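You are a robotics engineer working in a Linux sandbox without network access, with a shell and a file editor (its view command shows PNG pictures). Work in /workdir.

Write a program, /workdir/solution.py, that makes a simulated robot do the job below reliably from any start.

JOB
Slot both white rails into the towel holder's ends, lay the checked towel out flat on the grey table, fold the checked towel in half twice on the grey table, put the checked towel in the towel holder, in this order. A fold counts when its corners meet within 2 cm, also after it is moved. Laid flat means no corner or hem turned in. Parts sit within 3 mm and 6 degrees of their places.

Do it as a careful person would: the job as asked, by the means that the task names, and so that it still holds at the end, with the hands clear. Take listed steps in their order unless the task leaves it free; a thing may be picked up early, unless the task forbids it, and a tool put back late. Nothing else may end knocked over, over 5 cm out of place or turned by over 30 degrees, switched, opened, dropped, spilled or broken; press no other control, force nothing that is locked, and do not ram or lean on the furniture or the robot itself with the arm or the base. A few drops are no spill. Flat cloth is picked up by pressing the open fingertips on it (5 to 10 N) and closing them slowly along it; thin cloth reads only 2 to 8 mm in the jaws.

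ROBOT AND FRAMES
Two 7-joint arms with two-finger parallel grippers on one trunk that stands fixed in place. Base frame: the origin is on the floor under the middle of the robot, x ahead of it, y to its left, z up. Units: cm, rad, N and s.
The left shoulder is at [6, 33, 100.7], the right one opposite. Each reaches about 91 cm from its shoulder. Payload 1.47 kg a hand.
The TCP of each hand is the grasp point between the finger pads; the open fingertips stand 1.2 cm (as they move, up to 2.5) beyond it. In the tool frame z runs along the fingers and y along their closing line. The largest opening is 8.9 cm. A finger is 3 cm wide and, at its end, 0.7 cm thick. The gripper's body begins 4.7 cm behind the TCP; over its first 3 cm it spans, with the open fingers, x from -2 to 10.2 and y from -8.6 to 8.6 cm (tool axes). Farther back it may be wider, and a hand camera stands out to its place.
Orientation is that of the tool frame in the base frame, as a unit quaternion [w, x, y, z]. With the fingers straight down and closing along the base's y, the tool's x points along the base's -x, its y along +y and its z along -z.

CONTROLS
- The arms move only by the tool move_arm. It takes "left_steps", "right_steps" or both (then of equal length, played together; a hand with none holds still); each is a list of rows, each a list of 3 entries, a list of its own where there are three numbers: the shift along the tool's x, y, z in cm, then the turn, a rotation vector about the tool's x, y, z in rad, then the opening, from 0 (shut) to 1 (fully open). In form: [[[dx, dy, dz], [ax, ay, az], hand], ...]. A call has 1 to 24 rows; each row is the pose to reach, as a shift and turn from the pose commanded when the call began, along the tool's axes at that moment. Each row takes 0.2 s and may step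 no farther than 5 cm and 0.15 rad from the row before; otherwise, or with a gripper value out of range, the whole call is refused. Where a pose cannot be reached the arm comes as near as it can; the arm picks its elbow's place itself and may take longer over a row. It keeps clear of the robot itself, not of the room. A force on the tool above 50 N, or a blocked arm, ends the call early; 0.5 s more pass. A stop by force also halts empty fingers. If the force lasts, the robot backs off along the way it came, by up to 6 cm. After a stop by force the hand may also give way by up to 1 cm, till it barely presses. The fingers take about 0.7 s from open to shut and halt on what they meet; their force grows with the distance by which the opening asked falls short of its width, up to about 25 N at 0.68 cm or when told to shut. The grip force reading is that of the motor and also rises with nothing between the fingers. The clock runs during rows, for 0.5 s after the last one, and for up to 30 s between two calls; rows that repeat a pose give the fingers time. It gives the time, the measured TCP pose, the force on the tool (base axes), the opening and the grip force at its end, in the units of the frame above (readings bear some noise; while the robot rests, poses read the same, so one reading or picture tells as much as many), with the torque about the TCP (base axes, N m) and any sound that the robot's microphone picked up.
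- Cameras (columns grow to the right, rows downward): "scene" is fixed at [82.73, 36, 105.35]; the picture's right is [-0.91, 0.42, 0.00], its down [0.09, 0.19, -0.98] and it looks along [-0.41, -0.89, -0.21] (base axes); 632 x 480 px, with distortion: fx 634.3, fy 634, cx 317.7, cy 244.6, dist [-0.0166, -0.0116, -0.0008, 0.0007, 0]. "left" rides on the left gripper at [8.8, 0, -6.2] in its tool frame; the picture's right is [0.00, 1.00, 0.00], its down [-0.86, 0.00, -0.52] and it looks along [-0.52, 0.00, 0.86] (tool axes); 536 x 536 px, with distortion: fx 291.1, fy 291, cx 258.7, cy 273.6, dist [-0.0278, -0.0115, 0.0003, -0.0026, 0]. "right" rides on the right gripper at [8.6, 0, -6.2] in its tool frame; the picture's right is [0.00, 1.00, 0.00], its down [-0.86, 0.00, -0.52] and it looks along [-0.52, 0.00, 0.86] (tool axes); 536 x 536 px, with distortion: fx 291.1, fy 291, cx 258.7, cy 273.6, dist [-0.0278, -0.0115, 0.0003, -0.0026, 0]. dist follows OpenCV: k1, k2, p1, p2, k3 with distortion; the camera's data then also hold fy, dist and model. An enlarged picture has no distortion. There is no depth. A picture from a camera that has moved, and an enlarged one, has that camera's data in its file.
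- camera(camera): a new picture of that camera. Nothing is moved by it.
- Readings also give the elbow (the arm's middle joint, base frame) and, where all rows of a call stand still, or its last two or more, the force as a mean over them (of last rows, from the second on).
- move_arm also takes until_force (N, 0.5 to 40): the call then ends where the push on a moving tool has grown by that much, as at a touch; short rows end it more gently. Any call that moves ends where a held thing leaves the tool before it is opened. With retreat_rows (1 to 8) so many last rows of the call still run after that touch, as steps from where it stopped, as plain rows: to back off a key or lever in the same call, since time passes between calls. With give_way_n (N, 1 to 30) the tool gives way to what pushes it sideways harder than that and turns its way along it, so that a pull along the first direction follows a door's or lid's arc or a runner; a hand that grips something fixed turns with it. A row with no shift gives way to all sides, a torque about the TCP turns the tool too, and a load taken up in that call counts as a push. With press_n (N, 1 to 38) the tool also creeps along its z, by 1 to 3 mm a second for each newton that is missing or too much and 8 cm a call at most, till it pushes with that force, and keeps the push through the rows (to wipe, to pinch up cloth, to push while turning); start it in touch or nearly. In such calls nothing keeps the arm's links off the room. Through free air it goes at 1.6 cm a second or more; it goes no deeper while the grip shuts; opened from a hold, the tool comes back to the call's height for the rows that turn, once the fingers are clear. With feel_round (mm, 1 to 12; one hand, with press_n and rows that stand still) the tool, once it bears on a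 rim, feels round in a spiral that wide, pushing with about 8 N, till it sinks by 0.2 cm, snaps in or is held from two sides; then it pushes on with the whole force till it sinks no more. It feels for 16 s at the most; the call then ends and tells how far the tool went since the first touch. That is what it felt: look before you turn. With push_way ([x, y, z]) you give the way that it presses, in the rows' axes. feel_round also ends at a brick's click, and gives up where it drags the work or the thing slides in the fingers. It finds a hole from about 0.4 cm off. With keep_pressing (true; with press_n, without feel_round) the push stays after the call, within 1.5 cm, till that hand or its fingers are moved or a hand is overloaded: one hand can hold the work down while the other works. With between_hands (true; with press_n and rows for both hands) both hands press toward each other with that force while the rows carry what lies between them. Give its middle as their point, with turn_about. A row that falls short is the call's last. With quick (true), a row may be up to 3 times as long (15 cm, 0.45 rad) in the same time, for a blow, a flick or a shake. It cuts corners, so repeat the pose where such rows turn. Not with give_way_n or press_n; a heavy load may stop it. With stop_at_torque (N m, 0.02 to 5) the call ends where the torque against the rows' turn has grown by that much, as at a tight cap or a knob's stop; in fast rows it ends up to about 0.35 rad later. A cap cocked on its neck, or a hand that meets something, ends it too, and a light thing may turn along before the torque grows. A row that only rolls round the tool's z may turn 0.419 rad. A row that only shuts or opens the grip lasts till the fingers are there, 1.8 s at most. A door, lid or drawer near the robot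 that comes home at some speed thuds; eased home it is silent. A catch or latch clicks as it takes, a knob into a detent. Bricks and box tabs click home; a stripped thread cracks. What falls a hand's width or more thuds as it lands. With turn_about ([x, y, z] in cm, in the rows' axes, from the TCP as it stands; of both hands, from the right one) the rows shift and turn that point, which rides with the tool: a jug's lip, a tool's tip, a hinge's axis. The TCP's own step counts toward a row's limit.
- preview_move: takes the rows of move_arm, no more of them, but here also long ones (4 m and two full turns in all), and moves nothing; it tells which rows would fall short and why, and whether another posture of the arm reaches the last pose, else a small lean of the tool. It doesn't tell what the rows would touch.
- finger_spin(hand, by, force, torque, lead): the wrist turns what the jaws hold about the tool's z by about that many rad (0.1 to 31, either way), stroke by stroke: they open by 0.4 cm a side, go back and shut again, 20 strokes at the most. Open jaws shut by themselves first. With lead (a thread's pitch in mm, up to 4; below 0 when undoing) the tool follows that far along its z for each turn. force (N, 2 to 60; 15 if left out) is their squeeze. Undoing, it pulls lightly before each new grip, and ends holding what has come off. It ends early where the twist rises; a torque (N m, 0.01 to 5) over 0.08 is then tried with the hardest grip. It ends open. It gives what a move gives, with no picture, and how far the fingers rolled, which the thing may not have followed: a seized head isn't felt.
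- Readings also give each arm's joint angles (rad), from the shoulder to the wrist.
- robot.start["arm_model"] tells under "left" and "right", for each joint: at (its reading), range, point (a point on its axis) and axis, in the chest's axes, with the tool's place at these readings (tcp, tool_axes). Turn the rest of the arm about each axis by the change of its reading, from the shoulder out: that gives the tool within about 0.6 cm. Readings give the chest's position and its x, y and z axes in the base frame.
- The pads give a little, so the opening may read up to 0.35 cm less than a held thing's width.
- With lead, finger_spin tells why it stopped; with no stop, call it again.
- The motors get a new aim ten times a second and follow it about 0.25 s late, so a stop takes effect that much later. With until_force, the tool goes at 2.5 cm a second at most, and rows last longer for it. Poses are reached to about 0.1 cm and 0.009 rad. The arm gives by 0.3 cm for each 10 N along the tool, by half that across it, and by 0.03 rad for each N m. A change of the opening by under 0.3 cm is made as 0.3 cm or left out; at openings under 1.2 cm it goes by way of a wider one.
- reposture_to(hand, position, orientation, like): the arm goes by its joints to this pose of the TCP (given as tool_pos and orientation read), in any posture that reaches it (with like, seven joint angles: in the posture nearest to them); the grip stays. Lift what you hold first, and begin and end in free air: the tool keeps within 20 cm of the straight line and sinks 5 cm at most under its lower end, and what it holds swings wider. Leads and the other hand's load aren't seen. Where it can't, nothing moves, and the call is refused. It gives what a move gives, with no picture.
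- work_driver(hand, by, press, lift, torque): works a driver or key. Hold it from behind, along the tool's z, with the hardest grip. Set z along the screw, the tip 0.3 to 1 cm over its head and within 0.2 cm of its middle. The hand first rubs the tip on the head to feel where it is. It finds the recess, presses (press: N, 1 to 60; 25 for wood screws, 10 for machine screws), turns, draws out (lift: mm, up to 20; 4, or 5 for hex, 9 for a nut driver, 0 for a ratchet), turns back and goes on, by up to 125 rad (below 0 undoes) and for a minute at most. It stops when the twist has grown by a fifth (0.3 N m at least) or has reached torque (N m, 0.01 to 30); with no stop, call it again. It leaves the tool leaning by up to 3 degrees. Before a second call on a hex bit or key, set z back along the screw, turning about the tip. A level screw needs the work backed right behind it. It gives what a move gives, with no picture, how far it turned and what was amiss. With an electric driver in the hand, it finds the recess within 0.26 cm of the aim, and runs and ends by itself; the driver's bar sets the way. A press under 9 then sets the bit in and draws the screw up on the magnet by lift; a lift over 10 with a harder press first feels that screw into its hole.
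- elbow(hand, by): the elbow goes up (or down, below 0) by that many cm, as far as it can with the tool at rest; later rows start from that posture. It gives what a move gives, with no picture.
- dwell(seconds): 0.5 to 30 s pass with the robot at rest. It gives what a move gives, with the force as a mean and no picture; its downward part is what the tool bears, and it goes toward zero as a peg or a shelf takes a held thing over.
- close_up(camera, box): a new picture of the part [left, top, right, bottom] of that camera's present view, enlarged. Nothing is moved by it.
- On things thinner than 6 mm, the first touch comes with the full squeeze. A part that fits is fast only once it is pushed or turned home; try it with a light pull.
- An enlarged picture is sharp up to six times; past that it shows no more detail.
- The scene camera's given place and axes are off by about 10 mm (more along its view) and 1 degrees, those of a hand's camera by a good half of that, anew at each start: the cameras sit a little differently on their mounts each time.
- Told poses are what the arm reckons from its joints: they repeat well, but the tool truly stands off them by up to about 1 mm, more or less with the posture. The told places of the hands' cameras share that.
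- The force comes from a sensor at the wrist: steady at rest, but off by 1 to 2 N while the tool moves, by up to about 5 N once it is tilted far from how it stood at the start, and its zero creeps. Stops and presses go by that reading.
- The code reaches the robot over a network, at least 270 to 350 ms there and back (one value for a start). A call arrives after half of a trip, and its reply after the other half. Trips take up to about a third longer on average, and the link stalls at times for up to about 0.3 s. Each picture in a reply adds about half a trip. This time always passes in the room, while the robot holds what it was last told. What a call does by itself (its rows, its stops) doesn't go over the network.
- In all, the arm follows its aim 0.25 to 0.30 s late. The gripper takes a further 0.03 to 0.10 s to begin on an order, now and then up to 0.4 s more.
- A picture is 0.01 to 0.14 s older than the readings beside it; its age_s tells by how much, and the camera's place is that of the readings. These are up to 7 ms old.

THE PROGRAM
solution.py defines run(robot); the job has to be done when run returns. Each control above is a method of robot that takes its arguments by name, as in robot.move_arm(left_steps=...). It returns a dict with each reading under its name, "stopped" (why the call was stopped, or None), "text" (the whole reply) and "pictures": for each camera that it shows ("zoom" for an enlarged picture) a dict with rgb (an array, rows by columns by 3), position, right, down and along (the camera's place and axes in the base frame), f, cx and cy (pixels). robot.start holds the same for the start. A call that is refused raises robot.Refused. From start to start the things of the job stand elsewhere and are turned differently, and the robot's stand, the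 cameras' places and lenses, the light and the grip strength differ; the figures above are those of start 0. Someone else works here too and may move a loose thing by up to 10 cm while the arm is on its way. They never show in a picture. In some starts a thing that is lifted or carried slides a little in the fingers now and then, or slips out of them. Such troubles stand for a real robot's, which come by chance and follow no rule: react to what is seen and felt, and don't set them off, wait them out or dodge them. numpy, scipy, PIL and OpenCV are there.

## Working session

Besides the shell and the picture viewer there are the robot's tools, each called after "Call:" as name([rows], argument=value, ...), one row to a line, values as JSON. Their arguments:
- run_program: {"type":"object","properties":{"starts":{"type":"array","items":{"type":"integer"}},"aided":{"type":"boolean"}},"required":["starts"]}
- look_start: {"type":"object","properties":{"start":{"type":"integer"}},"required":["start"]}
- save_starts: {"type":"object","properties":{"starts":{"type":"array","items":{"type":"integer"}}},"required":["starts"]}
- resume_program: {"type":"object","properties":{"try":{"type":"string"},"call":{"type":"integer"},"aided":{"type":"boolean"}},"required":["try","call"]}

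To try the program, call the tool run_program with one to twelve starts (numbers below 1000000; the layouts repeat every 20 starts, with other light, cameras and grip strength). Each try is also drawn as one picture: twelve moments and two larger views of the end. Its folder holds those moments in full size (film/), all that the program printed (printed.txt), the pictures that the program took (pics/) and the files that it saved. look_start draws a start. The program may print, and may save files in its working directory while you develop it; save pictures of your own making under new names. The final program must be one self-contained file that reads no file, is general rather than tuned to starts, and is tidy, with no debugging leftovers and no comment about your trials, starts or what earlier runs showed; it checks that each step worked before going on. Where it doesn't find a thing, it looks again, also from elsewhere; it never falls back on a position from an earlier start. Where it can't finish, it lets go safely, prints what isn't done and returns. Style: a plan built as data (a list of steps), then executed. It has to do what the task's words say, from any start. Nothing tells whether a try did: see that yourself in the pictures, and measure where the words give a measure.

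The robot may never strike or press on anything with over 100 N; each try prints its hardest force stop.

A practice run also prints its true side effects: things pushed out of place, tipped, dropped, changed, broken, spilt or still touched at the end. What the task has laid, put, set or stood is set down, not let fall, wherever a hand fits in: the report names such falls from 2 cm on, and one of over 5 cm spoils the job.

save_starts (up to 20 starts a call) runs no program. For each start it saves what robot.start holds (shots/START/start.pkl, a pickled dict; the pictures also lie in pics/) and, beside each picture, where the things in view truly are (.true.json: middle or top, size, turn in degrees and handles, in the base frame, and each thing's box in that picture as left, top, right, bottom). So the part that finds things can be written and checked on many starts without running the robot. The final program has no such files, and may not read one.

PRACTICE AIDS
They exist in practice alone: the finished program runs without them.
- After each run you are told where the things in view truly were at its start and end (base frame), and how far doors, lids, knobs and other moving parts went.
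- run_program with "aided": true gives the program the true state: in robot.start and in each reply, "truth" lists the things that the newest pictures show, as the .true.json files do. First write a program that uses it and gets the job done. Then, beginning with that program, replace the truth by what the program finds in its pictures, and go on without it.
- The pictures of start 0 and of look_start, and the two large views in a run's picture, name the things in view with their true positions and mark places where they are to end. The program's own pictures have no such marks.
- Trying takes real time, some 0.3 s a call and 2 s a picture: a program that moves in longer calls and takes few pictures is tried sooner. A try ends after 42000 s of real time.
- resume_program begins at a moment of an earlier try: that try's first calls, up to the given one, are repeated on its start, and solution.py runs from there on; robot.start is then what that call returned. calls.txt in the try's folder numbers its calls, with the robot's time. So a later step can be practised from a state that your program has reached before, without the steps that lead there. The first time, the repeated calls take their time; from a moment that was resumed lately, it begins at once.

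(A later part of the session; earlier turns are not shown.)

Call:
run_program(starts=[312,313,314,315,316,317,318,319,320,321,322,323], aided=true)

```text
start 312: the program ran to its end; ended at 1699 s after 577 calls; force stops 0; side effects: none; picture: runs/094_start312/film.png
truly, at the start (base frame, cm): towel holder middle [48.4, -33.4, 76.5], turned 101.0 degrees; white rail middle [49.1, -36.9, 76.9], turned -169.0 degrees; white rail middle [47.8, -29.8, 76.9], turned -169.0 degrees; checked towel middle [56.0, -0.1, 76.3], its own corners [[46.2, -1.8, 74.1], [52.9, -9.6, 74.9], [69.2, 8.3, 74.1], [50.2, -3.6, 78.7]], 18% lying open; grey table top [68.5, -13.0, 74.0], turned 90.0 degrees; towel holder top [48.4, -33.4, 74.8], turned 101.0 degrees
truly, at the end (base frame, cm): towel holder middle [48.4, -33.4, 76.5], turned 101.0 degrees; white rail middle [33.1, -36.2, 76.9], turned 101.0 degrees; white rail middle [63.7, -30.5, 76.9], turned 100.0 degrees; checked towel middle [49.6, -33.1, 75.2], its own corners [[62.4, -38.7, 75.0], [62.3, -38.6, 76.1], [62.4, -37.5, 75.7], [62.4, -37.9, 74.9]], 26% lying open; grey table top [68.5, -13.0, 74.0], turned 90.0 degrees; towel holder top [48.4, -33.4, 74.8], turned 101.0 degrees
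Could not see that it lies folded in the holder: the towel's corners do not meet.
Could not see that it lies folded in the holder: the towel's corners do not meet.
Could not lay the towel flat: the towel's far hem does not lie open.
[]

start 313: the program ran to its end; ended at 1254 s after 419 calls; force stops 0; side effects: none; picture: runs/094_start313/film.png
truly, at the start (base frame, cm): towel holder middle [47.0, -60.3, 76.5], turned 171.0 degrees; white rail middle [50.5, -60.9, 76.9], turned -99.0 degrees; white rail middle [43.4, -59.7, 76.9], turned -99.0 degrees; checked towel middle [46.0, -25.2, 76.3], its own corners [[36.2, -26.8, 74.1], [42.9, -34.6, 74.9], [59.2, -16.7, 74.1], [40.2, -28.6, 78.7]], 18% lying open; grey table top [58.5, -38.0, 74.0], turned 90.0 degrees; towel holder top [47.0, -60.3, 74.8], turned 171.0 degrees; laundry tub middle [54.3, 8.7, 78.2], turned -79.0 degrees
truly, at the end (base frame, cm): towel holder middle [47.0, -60.3, 76.5], turned 170.0 degrees; white rail middle [49.6, -45.0, 76.9], turned -10.0 degrees; white rail middle [44.4, -75.7, 76.9], turned -10.0 degrees; checked towel middle [56.8, -23.8, 75.8], its own corners [[58.3, -20.6, 74.6], [68.6, -22.3, 76.7], [50.5, -18.5, 75.1], [45.6, -25.2, 74.1]], 24% lying open; grey table top [58.5, -38.0, 74.0], turned 90.0 degrees; towel holder top [47.0, -60.3, 74.8], turned 170.0 degrees
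Could not see that it lies folded in the holder: the towel's corners do not meet.
Could not see that it lies folded in the holder: the towel's corners do not meet.
Could not take the opposite corner: the towel does not hang from a corner.
Could not take the opposite corner: the towel does not hang from a corner.
Could not take the opposite corner: the towel does not hang from a corner.
Could not take it by a hem: no corner lies next to the held one.
time cap

start 314: the program ran to its end; ended at 809 s after 282 calls; force stops 0; side effects: none; picture: runs/094_start314/film.png
truly, at the start (base frame, cm): towel holder middle [48.7, -38.6, 76.5], turned -19.0 degrees; white rail middle [45.3, -37.4, 76.9], turned 71.0 degrees; white rail middle [52.1, -39.8, 76.9], turned 71.0 degrees; checked towel middle [51.0, -5.1, 76.3], its own corners [[41.2, -6.8, 74.1], [47.9, -14.6, 74.9], [64.2, 3.3, 74.1], [45.2, -8.6, 78.7]], 18% lying open; grey table top [63.5, -18.0, 74.0], turned 90.0 degrees; towel holder top [48.7, -38.6, 74.8], turned -19.0 degrees
truly, at the end (base frame, cm): towel holder middle [49.1, -38.5, 76.5], turned -21.0 degrees; white rail middle [54.5, -24.0, 76.9], turned -21.0 degrees; white rail middle [43.7, -53.1, 76.9], turned -21.0 degrees; checked towel middle [49.6, -37.6, 75.2], its own corners [[60.5, -29.8, 75.4], [60.5, -29.2, 74.9], [61.5, -30.3, 75.0], [61.2, -30.3, 75.2]], 27% lying open; grey table top [63.5, -18.0, 74.0], turned 90.0 degrees; towel holder top [49.1, -38.5, 74.8], turned -21.0 degrees
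[]

start 315: the program ran to its end; ended at 1210 s after 414 calls; force stops 0; side effects: none; picture: runs/094_start315/film.png
truly, at the start (base frame, cm): towel holder middle [56.2, -51.6, 76.5], turned -74.0 degrees; white rail middle [55.2, -48.2, 76.9], turned 16.0 degrees; white rail middle [57.2, -55.1, 76.9], turned 16.0 degrees; checked towel middle [51.0, -10.2, 76.3], its own corners [[41.2, -11.8, 74.1], [47.9, -19.6, 74.9], [64.2, -1.7, 74.1], [45.2, -13.6, 78.7]], 18% lying open; grey table top [63.5, -23.0, 74.0], turned 90.0 degrees; towel holder top [56.2, -51.6, 74.8], turned -74.0 degrees
truly, at the end (base frame, cm): towel holder middle [56.2, -51.7, 76.5], turned -74.0 degrees; white rail middle [71.1, -47.4, 76.9], turned -74.0 degrees; white rail middle [41.2, -55.9, 76.9], turned -74.0 degrees; checked towel middle [38.7, -9.9, 74.4], its own corners [[58.3, 7.1, 74.1], [59.3, -25.6, 74.6], [34.9, -24.4, 74.2], [33.0, 2.9, 74.2]], 72% lying open; grey table top [63.5, -23.0, 74.0], turned 90.0 degrees; towel holder top [56.2, -51.7, 74.8], turned -74.0 degrees
Could not see that it lies folded in the holder: the towel's corners do not meet.
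Could not see that it lies folded in the holder: the towel's corners do not meet.
Could not take the opposite corner: the towel is not in sight.
Could not take it by a hem: no corner lies next to the held one.
time cap

start 316: the program ran to its end; ended at 634 s after 236 calls; force stops 0; side effects: none; picture: runs/094_start316/film.png
truly, at the start (base frame, cm): towel holder middle [44.7, -53.3, 76.5], turned 93.0 degrees; white rail middle [44.9, -56.9, 76.9], turned -177.0 degrees; white rail middle [44.5, -49.7, 76.9], turned -177.0 degrees; checked towel middle [46.0, -15.1, 76.3], its own corners [[36.2, -16.8, 74.1], [42.9, -24.6, 74.9], [59.2, -6.7, 74.1], [40.2, -18.6, 78.7]], 18% lying open; grey table top [58.5, -28.0, 74.0], turned 90.0 degrees; towel holder top [44.7, -53.3, 74.8], turned 93.0 degrees
truly, at the end (base frame, cm): towel holder middle [44.7, -53.4, 76.5], turned 93.0 degrees; white rail middle [29.2, -54.1, 76.9], turned 93.0 degrees; white rail middle [60.2, -52.6, 76.9], turned 93.0 degrees; checked towel middle [44.5, -53.5, 75.1], its own corners [[55.9, -60.0, 76.1], [56.6, -59.8, 75.4], [56.2, -60.8, 75.5], [55.7, -60.9, 75.5]], 26% lying open; grey table top [58.5, -28.0, 74.0], turned 90.0 degrees; towel holder top [44.7, -53.4, 74.8], turned 93.0 degrees
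[]

start 317: the program ran to its end; ended at 660 s after 249 calls; force stops 0; side effects: none; picture: runs/094_start317/film.png
truly, at the start (base frame, cm): towel holder middle [52.0, -41.1, 76.5], turned 90.0 degrees; white rail middle [52.0, -44.7, 76.9], turned -180.0 degrees; white rail middle [51.9, -37.5, 76.9], turned -180.0 degrees; checked towel middle [46.0, -5.1, 76.3], its own corners [[36.2, -6.8, 74.1], [42.9, -14.6, 74.9], [59.2, 3.3, 74.1], [40.2, -8.6, 78.7]], 18% lying open; grey table top [58.5, -18.0, 74.0], turned 90.0 degrees; towel holder top [52.0, -41.1, 74.8], turned 90.0 degrees; laundry tub middle [52.3, 28.8, 78.2], turned -66.0 degrees; teal t-shirt middle [60.6, -76.8, 77.6], its own corners (two of the hem, then the upper outer ends) [[62.0, -85.0, 74.6], [60.2, -78.1, 74.5], [71.0, -72.1, 74.5], [53.2, -82.5, 74.5]], the middle of its top edge [63.1, -69.0, 75.0], 19% lying open; laundry tub middle [61.5, -77.6, 78.2], turned -90.0 degrees
truly, at the end (base frame, cm): towel holder middle [52.1, -41.2, 76.5], turned 91.0 degrees; white rail middle [36.5, -41.3, 76.9], turned 91.0 degrees; white rail middle [67.6, -41.0, 76.9], turned 91.0 degrees; checked towel middle [53.4, -41.1, 75.2], its own corners [[65.4, -47.9, 75.9], [65.4, -47.9, 74.9], [65.1, -48.6, 74.9], [65.0, -48.9, 75.0]], 27% lying open; grey table top [58.5, -18.0, 74.0], turned 90.0 degrees; towel holder top [52.1, -41.2, 74.8], turned 91.0 degrees; laundry tub middle [52.3, 28.8, 78.2], turned -66.0 degrees
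Could not slot the second rail: stopped in row 6 (right hand): the held thing left the tool; the commanded pose is now the measured one.
[]

start 318: the program ran to its end; ended at 670 s after 261 calls; force stops 0; side effects: none; picture: runs/094_start318/film.png
truly, at the start (base frame, cm): towel holder middle [50.9, -49.9, 76.5], turned 121.0 degrees; white rail middle [52.7, -53.0, 76.9], turned -149.0 degrees; white rail middle [49.0, -46.9, 76.9], turned -149.0 degrees; checked towel middle [51.0, -10.2, 76.3], its own corners [[41.2, -11.8, 74.1], [47.9, -19.6, 74.9], [64.2, -1.7, 74.1], [45.2, -13.6, 78.7]], 18% lying open; grey table top [63.5, -23.0, 74.0], turned 90.0 degrees; towel holder top [50.9, -49.9, 74.8], turned 121.0 degrees
truly, at the end (base frame, cm): towel holder middle [51.0, -50.0, 76.5], turned 121.0 degrees; white rail middle [37.7, -58.0, 76.9], turned 121.0 degrees; white rail middle [64.3, -42.0, 76.9], turned 121.0 degrees; checked towel middle [51.1, -50.6, 75.3], its own corners [[64.2, -52.2, 77.6], [65.4, -50.9, 75.1], [64.4, -53.0, 74.9], [60.3, -52.4, 75.2]], 26% lying open; grey table top [63.5, -23.0, 74.0], turned 90.0 degrees; towel holder top [51.0, -50.0, 74.8], turned 121.0 degrees
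[]

start 319: the program ran to its end; ended at 689 s after 255 calls; force stops 0; side effects: none; picture: runs/094_start319/film.png
truly, at the start (base frame, cm): towel holder middle [47.1, -39.7, 76.5], turned -130.0 degrees; white rail middle [49.4, -36.9, 76.9], turned -40.0 degrees; white rail middle [44.8, -42.5, 76.9], turned -40.0 degrees; checked towel middle [51.0, -5.2, 76.3], its own corners [[41.2, -6.8, 74.1], [47.9, -14.6, 74.9], [64.2, 3.3, 74.1], [45.2, -8.6, 78.7]], 18% lying open; grey table top [63.5, -18.0, 74.0], turned 90.0 degrees; towel holder top [47.1, -39.7, 74.8], turned -130.0 degrees; laundry tub middle [58.5, 35.0, 78.2], turned -79.0 degrees
truly, at the end (base frame, cm): towel holder middle [46.6, -40.4, 76.5], turned -129.0 degrees; white rail middle [34.6, -30.5, 76.9], turned 51.0 degrees; white rail middle [58.7, -50.2, 76.9], turned 51.0 degrees; checked towel middle [47.1, -39.3, 75.3], its own corners [[47.4, -27.3, 76.3], [43.3, -26.1, 75.3], [45.0, -25.3, 75.5], [45.4, -25.7, 75.6]], 26% lying open; grey table top [63.5, -18.0, 74.0], turned 90.0 degrees; towel holder top [46.6, -40.4, 74.8], turned -129.0 degrees; laundry tub middle [58.5, 35.0, 78.2], turned -79.0 degrees
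[]

start 320: the program ran to its end; ended at 1165 s after 397 calls; force stops 0; side effects: none; picture: runs/094_start320/film.png
truly, at the start (base frame, cm): towel holder middle [51.0, -52.3, 76.5], turned -93.0 degrees; white rail middle [51.2, -48.7, 76.9], turned -3.0 degrees; white rail middle [50.8, -55.9, 76.9], turned -3.0 degrees; checked towel middle [56.0, -15.2, 76.3], its own corners [[46.2, -16.8, 74.1], [52.9, -24.6, 74.9], [69.2, -6.7, 74.1], [50.2, -18.6, 78.7]], 18% lying open; grey table top [68.5, -28.0, 74.0], turned 90.0 degrees; laundry tub middle [60.1, 22.3, 78.2], turned -87.0 degrees
truly, at the end (base frame, cm): towel holder middle [51.0, -52.3, 76.5], turned -93.0 degrees; white rail middle [66.6, -53.1, 76.9], turned -93.0 degrees; white rail middle [35.5, -51.3, 76.9], turned -93.0 degrees; checked towel middle [68.0, -11.7, 75.4], its own corners [[77.0, -9.4, 75.0], [66.9, -12.1, 74.6], [45.9, -16.6, 74.8], [59.6, -14.4, 74.1]], 26% lying open; grey table top [68.5, -28.0, 74.0], turned 90.0 degrees
Could not see that it lies folded in the holder: the towel's corners do not meet.
Could not see that it lies folded in the holder: the towel's corners do not meet.
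Could not take the opposite corner: the towel is not in sight.
Could not take the opposite corner: the towel is not in sight.
Could not take the towel by a corner: the towel's corner cannot be pinched.
Could not take the opposite corner: the towel does not hang from a corner.
time cap

start 321: the program ran to its end; ended at 1707 s after 570 calls; force stops 0; side effects: none; picture: runs/094_start321/film.png
truly, at the start (base frame, cm): towel holder middle [42.1, -55.4, 76.5], turned 78.0 degrees; white rail middle [41.3, -58.9, 76.9], turned 168.0 degrees; white rail middle [42.8, -51.9, 76.9], turned 168.0 degrees; checked towel middle [46.0, -20.2, 76.3], its own corners [[36.2, -21.8, 74.1], [42.9, -29.6, 74.9], [59.2, -11.7, 74.1], [40.2, -23.6, 78.7]], 18% lying open; grey table top [58.5, -33.0, 74.0], turned 90.0 degrees; towel holder top [42.1, -55.4, 74.8], turned 78.0 degrees; laundry tub middle [48.2, 17.4, 78.2], turned -79.0 degrees
truly, at the end (base frame, cm): towel holder middle [42.1, -55.5, 76.5], turned 78.0 degrees; white rail middle [26.9, -52.2, 76.9], turned 78.0 degrees; white rail middle [57.3, -58.7, 76.9], turned 78.0 degrees; checked towel middle [42.3, -55.3, 75.2], its own corners [[52.3, -65.0, 76.3], [52.3, -64.7, 76.0], [53.0, -64.1, 75.0], [43.4, -55.1, 75.3]], 26% lying open; grey table top [58.5, -33.0, 74.0], turned 90.0 degrees; towel holder top [42.1, -55.5, 74.8], turned 78.0 degrees; laundry tub middle [48.2, 17.4, 78.2], turned -79.0 degrees
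Could not lay the towel flat: the towel does not come to lie flat.
[]

start 322: the program ran to its end; ended at 1160 s after 417 calls; force stops 0; side effects: none; picture: runs/094_start322/film.png
truly, at the start (base frame, cm): towel holder middle [44.4, -49.7, 76.5], turned 161.0 degrees; white rail middle [47.8, -50.8, 76.9], turned -109.0 degrees; white rail middle [40.9, -48.6, 76.9], turned -109.0 degrees; checked towel middle [51.0, -15.1, 76.3], its own corners [[41.2, -16.8, 74.1], [47.9, -24.6, 74.9], [64.2, -6.7, 74.1], [45.2, -18.6, 78.7]], 18% lying open; grey table top [63.5, -28.0, 74.0], turned 90.0 degrees; towel holder top [44.4, -49.7, 74.8], turned 161.0 degrees
truly, at the end (base frame, cm): towel holder middle [44.4, -49.7, 76.5], turned 161.0 degrees; white rail middle [49.3, -35.0, 76.9], turned -19.0 degrees; white rail middle [39.4, -64.5, 76.9], turned -19.0 degrees; checked towel middle [39.0, -9.0, 74.5], its own corners [[34.5, 8.1, 74.7], [29.3, -21.4, 76.0], [54.7, -28.2, 74.2], [59.1, 3.8, 75.6]], 66% lying open; grey table top [63.5, -28.0, 74.0], turned 90.0 degrees; towel holder top [44.4, -49.7, 74.8], turned 161.0 degrees; laundry tub middle [73.4, 18.7, 78.2], turned -100.0 degrees
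Could not see that it lies folded in the holder: the towel's corners do not meet.
Could not see that it lies folded in the holder: the towel's corners do not meet.
Could not lay the towel flat: the towel's far hem does not lie open.
time cap

start 323: the program ran to its end; ended at 728 s after 289 calls; force stops 0; side effects: none; picture: runs/094_start323/film.png
truly, at the start (base frame, cm): towel holder middle [49.5, -47.7, 76.5], turned 12.0 degrees; white rail middle [45.9, -48.4, 76.9], turned 102.0 degrees; white rail middle [53.0, -46.9, 76.9], turned 102.0 degrees; checked towel middle [46.0, -10.2, 76.3], its own corners [[36.2, -11.8, 74.1], [42.9, -19.6, 74.9], [59.2, -1.7, 74.1], [40.2, -13.6, 78.7]], 18% lying open; grey table top [58.5, -23.0, 74.0], turned 90.0 degrees; towel holder top [49.5, -47.7, 74.8], turned 12.0 degrees; laundry tub middle [49.3, 24.9, 78.2], turned -104.0 degrees
truly, at the end (base frame, cm): towel holder middle [49.1, -45.4, 76.5], turned 12.0 degrees; white rail middle [52.3, -60.7, 76.9], turned -168.0 degrees; white rail middle [46.0, -30.2, 76.9], turned -168.0 degrees; checked towel middle [49.0, -44.1, 75.3], its own corners [[55.4, -32.5, 75.3], [53.6, -30.4, 75.0], [55.4, -32.1, 74.9], [55.7, -32.2, 74.9]], 27% lying open; grey table top [58.5, -23.0, 74.0], turned 90.0 degrees; towel holder top [49.1, -45.4, 74.8], turned 12.0 degrees; laundry tub middle [49.3, 24.9, 78.2], turned -104.0 degrees
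Could not slot the second rail: stopped in row 2 (right hand): the held thing left the tool; the commanded pose is now the measured one.
[]
```

```bash
cd /workdir && python3 dev/hist.py 094 | cut -c1-330
```

```text
094_start312 r R1 R2 
   C 128 (0.38) D (0.38) H s51 (0.07) (0.24) s27 LB F 301 (0.53,0.32) pc flick flick P1 446 (0.45,0.38) F1 c1 {0.9} P2 507 (0.38) ^0.38 (0.49) ^0.49 F2 hold c2 {1.6} slide scoop 617 (0.63) tow c3 {7.4} !!<t.'s corners do not meet> c3 {7.4} !!<t.'s corners do not meet> 
   C 665 (0.66) (0.0) (0.32) D (0.35) H s52 (0.21) s28 LB F 913 !!<t.'s far hem does not lie open> 
   C 932 (0.35) D (0.53) H s52 (0.38) s30 LB F 1091 (0.35,0.38) flick TURN (0.53,0.45) (0.35,0.21) pc flick flick P1 1491 (0.32,0.32) F1 c1 {0.8} P2 1553 (0.38) ^0.38 (0.63) ^0.63 F2 hold c2 {3.0} slide scoop 1657 (0.8) tow c3 {1.4} END 1692
094_start313 r R1 R2 
   C 135 (0.32) D (0.17) H s52 (0.21) s30 LB F 277 (0.32,0.32) pc flick flick P1 429 (0.32,0.28) F1 c1 {0.8} P2 491 (0.35) ^0.35 (0.24) ^0.24 (0.38) ^0.38 F2 hold c2 {3.3} slide scoop 617 (0.84) tow c3 {3.1} !!<t.'s corners do not meet> c3 {3.1} !!<t.'s corners do not meet> 
   C 669 (0.84) (0.63) D !!<t. does not hang from a corner> 
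   C 821 (1.19) (0.59) D !!<t. does not hang from a corner> 
   C 948 (0.73) (0.88) (0.66) D !!<t. does not hang from a corner> 
   C 1110 (0.32) D (0.49) H s43 !!<no corner lies next to the held one>
094_start314 r R1 R2 
   C 132 (0.32) D (0.35) H s52 (0.38) s24 LB F 293 (0.35,0.29) pc flick flick (0.35,0.35) P1 593 (0.32,0.29) F1 c1 {0.8} P2 656 (0.38) ^0.38 (0.38) ^0.38 F2 hold c2 {1.5} slide scoop 761 (0.7) tow c3 {1.5} END 803
094_start315 r R1 R2 
   C 129 (0.32) D (0.0) (0.27) H s52 (0.36) s25 LB F 305 (0.32,0.0) (0.27,0.36) pc flick flick P1 484 (0.27,0.27) F1 c1 {0.3} P2 546 (0.41) ^0.41 (0.56) ^0.56 F2 hold c2 {1.4} slide scoop 650 (0.48) tow c3 {3.7} !!<t.'s corners do not meet> c3 {3.7} !!<t.'s corners do not meet> 
   C 699 (0.8) (1.09) (0.48) D !!<t. is not in sight> 
   C 872 (0.77) (0.44) D (0.68) (0.65) H s50 !!<no corner lies next to the held one> 
   C 1051 (0.32) D (0.24) H s51 (0.36) s24 LB
094_start316 r R1 R2 
   C 130 (0.24) D (0.32) H s50 (0.24) s30 LB F 274 (0.24,0.48) pc flick flick P1 422 (0.24,0.24) F1 c1 {0.7} P2 483 (0.36) ^0.36 (0.6) ^0.6 F2 hold c2 {1.1} slide scoop 592 (0.89) tow c3 {1.4} END 627
094_start317 r R1 R2 !!<stopped in row 6 (right hand): the held thin> r R1 R2 
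   C 164 (0.36) D (0.4) H s51 (0.32) s30 LB F 311 (0.4,0.27) pc flick flick P1 450 (0.27,0.27) F1 c1 {0.5} P2 516 (0.36) ^0.36 (0.57) ^0.57 F2 hold c2 {1.3} slide scoop 615 (0.71) tow c3 {1.4} END 654
094_start318 r R1 R2 
   C 126 (0.24) D (0.35) H s52 (0.56) s26 LB F 276 (0.49,0.38) flick pc flick flick P1 455 (0.32,0.24) F1 c1 {5.1} P2 513 (0.38) ^0.38 (0.38) ^0.35 F2 hold c2 {4.6} slide scoop 609 (1.15) (0.77) tow c3 {5.3} END 664
094_start319 r R1 R2 
   C 137 (0.43) D (0.0) (0.43) H s52 (0.2) s29 LB F 306 (0.52,0.24) pc flick flick P1 451 (0.28,0.24) F1 c1 {0.9} P2 515 (0.41) ^0.41 (0.48) ^0.41 F2 hold c2 {1.5} slide scoop 619 (0.24) (0.99) tow c3 {4.4} END 681
094_start320 r R1 R2 
   C 132 (0.56) D (0.72) (0.2) H s51 (0.4) s30 LB F 296 (0.32,0.24) pc flick flick P1 433 (0.24,0.32) F1 c1 {0.7} P2 489 (0.36) ^0.36 (0.28) ^0.28 (0.44) ^0.44 F2 hold c2 {2.8} slide scoop 628 (0.68) tow c3 {2.8} !!<t.'s corners do not meet> c3 {2.8} !!<t.'s corners do not meet> 
   C 683 (0.8) (0.76) (0.64) D !!<t. is not in sight> 
   C 858 (0.52) D !!<t. is not in sight> 
   C 946 (1.44) (0.84) !!<t.'s corner cannot be pinched> 
   C 1045 (1.24) (0.32) D !!<t. does not hang from a corner>
094_start321 r R1 R2 
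   C 127 (0.53) D (0.16) (0.37) H s52 (0.37) s30 LB F 305 (0.37,0.28) flick TURN (0.21,0.21) (0.28,0.23) TURN (0.23,0.44) (0.37,0.6) flick !!<t. does not come to lie flat> 
   C 936 (0.23) D (0.39) H s52 (0.23) s26 LB F 1075 (0.6,0.21) flick TURN (0.37,0.37) (0.23,0.16) (0.23,0.23) pc flick flick P1 1505 (0.37,0.32) F1 c1 {0.8} P2 1568 (0.39) ^0.39 (0.64) ^0.64 F2 hold c2 {1.6} slide scoop 1668 (0.92) tow c3 {13.3} END 1701
094_start322 r R1 R2 
   C 129 (0.25) D (0.21) H s52 (0.0) (0.32) s30 LB F 288 (0.36,0.32) flick pc flick flick P1 486 (0.25,0.25) F1 c1 {2.5} P2 544 (0.36) ^0.36 (0.29) ^0.29 (0.47) ^0.47 F2 hold c2 {6.0} slide scoop 662 (1.2) (0.76) tow c3 {5.9} !!<t.'s corners do not meet> c3 {5.9} !!<t.'s corners do not meet> 
   C 732 (1.12) (0.36) D (0.32) H s52 (0.25) s25 LB F 958 !!<t.'s far hem does not lie open> 
   C 983 (0.44) D (0.0) (0.21) H s52 (0.47) s28 LB
094_start323 r R1 R2 !!<stopped in row 2 (right hand): the held thin> r R1 R2 
   C 194 (0.32) D (0.4) H s52 (0.0) (0.24) s25 LB F 384 (0.24,0.24) pc flick flick P1 519 (0.24,0.32) F1 c1 {0.3} P2 587 (0.4) ^0.4 (0.52) ^0.52 F2 hold c2 {1.4} slide scoop 686 (0.76) tow c3 {2.8} END 722
```

```bash
cd /workdir; python3 dev/hist.py 094 | cut -c1-260
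```

```text
094_start312 r R1 R2 
   C 128 (0.38) D (0.38) H s51 (0.07) (0.24) s27 LB F 301 (0.53,0.32) pc flick flick P1 446 (0.45,0.38) F1 c1 {0.9} P2 507 (0.38) ^0.38 (0.49) ^0.49 F2 hold c2 {1.6} slide scoop 617 (0.63) tow c3 {7.4} !!<t.'s corners do not meet> c3 {7.4} !!<t.'s corners do n
   C 665 (0.66) (0.0) (0.32) D (0.35) H s52 (0.21) s28 LB F 913 !!<t.'s far hem does not lie open> 
   C 932 (0.35) D (0.53) H s52 (0.38) s30 LB F 1091 (0.35,0.38) flick TURN (0.53,0.45) (0.35,0.21) pc flick flick P1 1491 (0.32,0.32) F1 c1 {0.8} P2 1553 (0.38) ^0.38 (0.63) ^0.63 F2 hold c2 {3.0} slide scoop 1657 (0.8) tow c3 {1.4} END 1692
094_start313 r R1 R2 
   C 135 (0.32) D (0.17) H s52 (0.21) s30 LB F 277 (0.32,0.32) pc flick flick P1 429 (0.32,0.28) F1 c1 {0.8} P2 491 (0.35) ^0.35 (0.24) ^0.24 (0.38) ^0.38 F2 hold c2 {3.3} slide scoop 617 (0.84) tow c3 {3.1} !!<t.'s corners do not meet> c3 {3.1} !!<t.'s corner
   C 669 (0.84) (0.63) D !!<t. does not hang from a corner> 
   C 821 (1.19) (0.59) D !!<t. does not hang from a corner> 
   C 948 (0.73) (0.88) (0.66) D !!<t. does not hang from a corner> 
   C 1110 (0.32) D (0.49) H s43 !!<no corner lies next to the held one>
094_start314 r R1 R2 
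   C 132 (0.32) D (0.35) H s52 (0.38) s24 LB F 293 (0.35,0.29) pc flick flick (0.35,0.35) P1 593 (0.32,0.29) F1 c1 {0.8} P2 656 (0.38) ^0.38 (0.38) ^0.38 F2 hold c2 {1.5} slide scoop 761 (0.7) tow c3 {1.5} END 803
094_start315 r R1 R2 
   C 129 (0.32) D (0.0) (0.27) H s52 (0.36) s25 LB F 305 (0.32,0.0) (0.27,0.36) pc flick flick P1 484 (0.27,0.27) F1 c1 {0.3} P2 546 (0.41) ^0.41 (0.56) ^0.56 F2 hold c2 {1.4} slide scoop 650 (0.48) tow c3 {3.7} !!<t.'s corners do not meet> c3 {3.7} !!<t.'s co
   C 699 (0.8) (1.09) (0.48) D !!<t. is not in sight> 
   C 872 (0.77) (0.44) D (0.68) (0.65) H s50 !!<no corner lies next to the held one> 
   C 1051 (0.32) D (0.24) H s51 (0.36) s24 LB
094_start316 r R1 R2 
   C 130 (0.24) D (0.32) H s50 (0.24) s30 LB F 274 (0.24,0.48) pc flick flick P1 422 (0.24,0.24) F1 c1 {0.7} P2 483 (0.36) ^0.36 (0.6) ^0.6 F2 hold c2 {1.1} slide scoop 592 (0.89) tow c3 {1.4} END 627
094_start317 r R1 R2 !!<stopped in row 6 (right hand): the held thin> r R1 R2 
   C 164 (0.36) D (0.4) H s51 (0.32) s30 LB F 311 (0.4,0.27) pc flick flick P1 450 (0.27,0.27) F1 c1 {0.5} P2 516 (0.36) ^0.36 (0.57) ^0.57 F2 hold c2 {1.3} slide scoop 615 (0.71) tow c3 {1.4} END 654
094_start318 r R1 R2 
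   C 126 (0.24) D (0.35) H s52 (0.56) s26 LB F 276 (0.49,0.38) flick pc flick flick P1 455 (0.32,0.24) F1 c1 {5.1} P2 513 (0.38) ^0.38 (0.38) ^0.35 F2 hold c2 {4.6} slide scoop 609 (1.15) (0.77) tow c3 {5.3} END 664
094_start319 r R1 R2 
   C 137 (0.43) D (0.0) (0.43) H s52 (0.2) s29 LB F 306 (0.52,0.24) pc flick flick P1 451 (0.28,0.24) F1 c1 {0.9} P2 515 (0.41) ^0.41 (0.48) ^0.41 F2 hold c2 {1.5} slide scoop 619 (0.24) (0.99) tow c3 {4.4} END 681
094_start320 r R1 R2 
   C 132 (0.56) D (0.72) (0.2) H s51 (0.4) s30 LB F 296 (0.32,0.24) pc flick flick P1 433 (0.24,0.32) F1 c1 {0.7} P2 489 (0.36) ^0.36 (0.28) ^0.28 (0.44) ^0.44 F2 hold c2 {2.8} slide scoop 628 (0.68) tow c3 {2.8} !!<t.'s corners do not meet> c3 {2.8} !!<t.'s c
   C 683 (0.8) (0.76) (0.64) D !!<t. is not in sight> 
   C 858 (0.52) D !!<t. is not in sight> 
   C 946 (1.44) (0.84) !!<t.'s corner cannot be pinched> 
   C 1045 (1.24) (0.32) D !!<t. does not hang from a corner>
094_start321 r R1 R2 
   C 127 (0.53) D (0.16) (0.37) H s52 (0.37) s30 LB F 305 (0.37,0.28) flick TURN (0.21,0.21) (0.28,0.23) TURN (0.23,0.44) (0.37,0.6) flick !!<t. does not come to lie flat> 
   C 936 (0.23) D (0.39) H s52 (0.23) s26 LB F 1075 (0.6,0.21) flick TURN (0.37,0.37) (0.23,0.16) (0.23,0.23) pc flick flick P1 1505 (0.37,0.32) F1 c1 {0.8} P2 1568 (0.39) ^0.39 (0.64) ^0.64 F2 hold c2 {1.6} slide scoop 1668 (0.92) tow c3 {13.3} END 1701
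094_start322 r R1 R2 
   C 129 (0.25) D (0.21) H s52 (0.0) (0.32) s30 LB F 288 (0.36,0.32) flick pc flick flick P1 486 (0.25,0.25) F1 c1 {2.5} P2 544 (0.36) ^0.36 (0.29) ^0.29 (0.47) ^0.47 F2 hold c2 {6.0} slide scoop 662 (1.2) (0.76) tow c3 {5.9} !!<t.'s corners do not meet> c3 {5
   C 732 (1.12) (0.36) D (0.32) H s52 (0.25) s25 LB F 958 !!<t.'s far hem does not lie open> 
   C 983 (0.44) D (0.0) (0.21) H s52 (0.47) s28 LB
094_start323 r R1 R2 !!<stopped in row 2 (right hand): the held thin> r R1 R2 
   C 194 (0.32) D (0.4) H s52 (0.0) (0.24) s25 LB F 384 (0.24,0.24) pc flick flick P1 519 (0.24,0.32) F1 c1 {0.3} P2 587 (0.4) ^0.4 (0.52) ^0.52 F2 hold c2 {1.4} slide scoop 686 (0.76) tow c3 {2.8} END 722
```

```bash
cd /workdir; cat src/80_stow*
```

```text
# ---------------------------------------------------------------- putting the folded towel in the holder

PACKET_LENGTH, PACKET_WIDTH, PACKET_THICKNESS = TOWEL_LENGTH / 2, TOWEL_WIDTH / 2, 0.3
SLIDE_PRESS, SLIDE_LEAD, GATE_GAP = 4.0, 3.5, 4.2
SCOOP_DEPTH, SCOOP_OUTSIDE, FOUR_LAYERS = 4.4, 1.5, (0.36, 1.05)
TOW_HEIGHT, TOW_LEAN, TOW_LENGTH = 9.0, -0.15, 12.0
TAIL_HOME, TAIL_RADIUS = 7.6, 8.0


def packet_border(spot):
    return spot.border(PACKET_LENGTH / 2, PACKET_LENGTH / 2, PACKET_WIDTH / 2, PACKET_WIDTH / 2)


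def handier_turn(spots):
    """How far the right wrist must twist to close the jaws along each of these spots, and its yaw against them."""
    return min((max(abs(nearest_turn(spot.angle + turn - easy_yaw("right", spot.centre), 0, 2 * PI)) for spot in spots), turn)
               for turn in (PI / 2, -PI / 2))


@dataclass
class Route:
    """How the folded towel is towed to its home: it comes in askew by bend, and its tail follows an arc."""
    home: Spot
    bend: float

    def tail(self, share):
        """Where the part that trails on the ground is, with this share of the bend still to go."""
        bend = share * self.bend
        return Spot(self.home.at(TAIL_HOME + TAIL_RADIUS * abs(math.sin(bend)), math.copysign(TAIL_RADIUS * (1 - math.cos(bend)), bend)),
                    self.home.angle + bend)

    def gate(self):
        """Where the towel lies before the holder when the tow begins."""
        entry = self.tail(1)
        rim = max(entry.locate(corner)[0] for corner in rectangle(self.home.centre, self.home.angle, *HOLDER_SIZE[:2]))
        return entry.moved(rim + GATE_GAP + PACKET_LENGTH / 2)

    def tow(self):
        """The hand's places on the way, each with a height and a lean."""
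        end = self.home.moved(SCOOP_DEPTH - PACKET_LENGTH / 2)
        return ([(self.tail(1).moved(-3), TOW_HEIGHT, TOW_LEAN)] +
                [(self.tail(share).moved(share - 1 - TOW_LENGTH), TOW_HEIGHT - 2 + 2 * share, TOW_LEAN) for share in np.linspace(1, 0, 6)] +
                [(end.moved(0.3), 3.0, 0.0), (end.moved(-0.2), 1.5, 0.0)])


class Stower(TowelHands):
    """Tows the folded towel into the holder. Its loose end never hangs, so that its layers stay as they are.

    Its spots face from the towel's closed edge, where all layers are joined, to that loose end.
    """

    def __init__(self, arms, folder, work):
        super().__init__(arms)
        self.folder, self.spreader, self.work = folder, folder.spreader, work
        self.route = None

    def confirm_holder(self):
        self.work.confirm()
        self.spreader.follow(self.work.holder)

    def slide_path(self, gate):
        start = self.folder.packet
        swing = nearest_turn(gate.angle - start.angle, 0, 2 * PI)
        return [Spot(start.centre + share * (gate.centre - start.centre), start.angle + share * swing) for share in np.linspace(0, 1, 7)]

    def route_cost(self, route):
        table, gate = self.spreader.table, route.gate()
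        path, edge = self.slide_path(gate), gate.moved(SCOOP_DEPTH / 2 - PACKET_LENGTH / 2)
        spans = [math.dist(point, SHOULDER["right"][:2]) for point in (gate.at(-SLIDE_LEAD), edge.centre)]
        twist = max(handier_turn(path)[0], handier_turn([edge] + [spot for spot, _, _ in route.tow()])[0])
        crowded = max(max(1 - table.room(packet_border(spot), "low things").min(),
                          -table.room(spot.moved(-SLIDE_LEAD).border(9, 9, 11, 11), "tall things").min(), 0) for spot in path[1:])
        return (3 * route.bend**2 + excess(np.array(spans), 25, UPRIGHT_REACH - 1).max()**2 / 2 + 20 * max(twist - 2.2, 0) + 5 * crowded +
                max(1 - table.room(packet_border(gate)).min(), 0)**2 / 4)

    def slide(self, gate):
        """Presses the open fingertips on the towel, and slides it over the table to the gate."""
        arms, path = self.arms, self.slide_path(gate)
        turn = handier_turn(path)[1]

        def over(spot, z):
            return {"right": fingertips_at("right", at_height(spot.at(-SLIDE_LEAD), z), spot.angle + turn, FULL_GAP)}

        arms.go(over(path[0], HOVER_Z), rest=1)
        self.descend(over(path[0], TABLE_Z + 1.0))
        arms.go(over(path[0], TABLE_Z + 0.6), rest=3, press_n=SLIDE_PRESS)
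        arms.go(*[over(spot, arms.fingertips("right")[2]) for spot in path[1:]], step=1.5, press_n=SLIDE_PRESS)
        log("slid", arms.fingertips("right"), arms.force("right"), arms.here("right").lean)
        self.raise_hands(["right"])
        self.spreader.where, self.folder.packet = gate.centre, gate

    def line_up(self):
        """Chooses the route into the holder, and slides the towel till it is seen to lie at its gate."""
        holder = self.work.holder
        self.route = min((Route(Spot(holder.centre[:2], holder.angle + half_turns * PI), bend)
                          for half_turns in (0, 1) for bend in np.linspace(-1.5, 1.5, 61)), key=self.route_cost)
        gate = self.route.gate()
        log("route", self.route.home.centre, math.degrees(self.route.home.angle), self.route.bend, gate.centre, self.route_cost(self.route))
        for _ in range(4):
            packet = self.folder.packet
            log("at gate?", gate.locate(packet.centre), nearest_turn(packet.angle - gate.angle, 0, 2 * PI))
            if math.dist(packet.centre, gate.centre) < 1.2 and math.cos(packet.angle - gate.angle) > 0.995:
                return
            self.slide(gate)
            self.folder.check(QUARTER)
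        raise Trouble("the folded towel does not follow the hand")

    def scoop(self):
        """Takes the closed edge. After a miss it looks again and takes more of the towel, or less."""
        for deeper in (0.0, 0.5, -0.5):
            length = side_lengths(self.spreader.cloth.quadrangle()[0])[::2].mean()
            if self.gather(self.folder.packet.moved(deeper - length / 2)):
                self.arms.holding.add("right")
                return
            self.folder.locate(QUARTER)
            truth()
        raise Missed("the jaws do not catch the layers of the folded towel neatly")

    def gather(self, edge):
        """Gathers all layers at an edge into the right hand, or lets them go. One finger pins them, the other comes from outside."""
        arms, wide = self.arms, SCOOP_DEPTH + SCOOP_OUTSIDE
        self.turns["right"] = turn = handier_turn([edge] + [spot for spot, _, _ in self.route.tow()])[1]

        def pose(gap, z):
            """The hand tilts so that the outer finger is on the table while the inner one is on the cloth."""
            thickness = np.interp(gap, [2, wide - 1.5], [PACKET_THICKNESS + 0.15, PACKET_THICKNESS])
            return {"right": fingertips_at("right", at_height(edge.at(SCOOP_DEPTH - gap / 2), z), edge.angle + turn, gap,
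                                           math.asin(thickness / (gap + FINGER_THICKNESS)) * heading(edge.angle))}

        arms.go(pose(wide, HOVER_Z), rest=1)
        self.descend(pose(wide, TABLE_Z + 0.4))
        arms.go(*[pose(gap, TABLE_Z) for gap in [wide] * 4 + [*np.linspace(wide, 1.3, 13)[1:]]], press_n=PRESS)
        log("scooping", arms.fingertips("right"), arms.width("right"), arms.force("right"), arms.here("right").lean)
        log(shot("right", "scooping"))
        self.work_jaws(["right"], [0.0], press_n=PRESS)
        log("scoop", arms.fingertips("right"), arms.width("right"))
        log(shot("right", "scoop"))
        caught = not excess(arms.width("right"), *FOUR_LAYERS)
        if not caught:
            self.let_go(edge.moved(SCOOP_DEPTH), 0.5)
        return caught

    def towing(self, spot, height, lean=0.0, gap=0.0):
        return {"right": fingertips_at("right", at_height(spot.centre, TABLE_Z + height), spot.angle + self.turns["right"], gap,
                                       lean * heading(spot.angle))}

    def let_go(self, spot, height):
        """Opens the jaws with the inner finger standing still, so that the gathered edge unrolls."""
        self.arms.holding.clear()
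        self.arms.go(self.towing(spot, height), *[self.towing(spot.moved(-gap / 2), height, gap=gap) for gap in np.linspace(1.3, 4.8, 6)], rest=2)
        self.raise_hands(["right"])

    def tow(self):
        grip, path = self.folder.packet.moved(SCOOP_DEPTH - PACKET_LENGTH / 2), self.route.tow()
        self.move(self.towing(grip.moved(-0.3), 3), self.towing(grip.moved(-3), TOW_HEIGHT, TOW_LEAN), step=1.5, rest=1)
        truth('scene')
        self.move(*[self.towing(*place) for place in path[:2]], step=1.5)
        truth('scene')
        self.move(*[self.towing(*place) for place in path[2:]], step=1.4, rest=1)
        log("stow force", self.arms.force("right"))
        truth('scene')
        self.let_go(*path[-1][:2])
        self.spreader.where, self.folder.packet = self.route.home.centre, self.route.home

    def check(self):
        """Sees that the towel lies inside the holder, still folded."""
        self.folder.check(STOWED)
        log("in holder", self.route.home.locate(self.folder.packet.centre), self.folder.packet.angle - self.route.home.angle)
        corners = at_height(self.spreader.cloth.quadrangle()[0], FLOOR_Z)
        if (abs(self.work.holder.to_local(corners)[:, :2]) > [SLOT_OFFSET, HOLDER_SIZE[1] / 2]).any():
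            raise Trouble("the towel is not wholly inside the holder")
```

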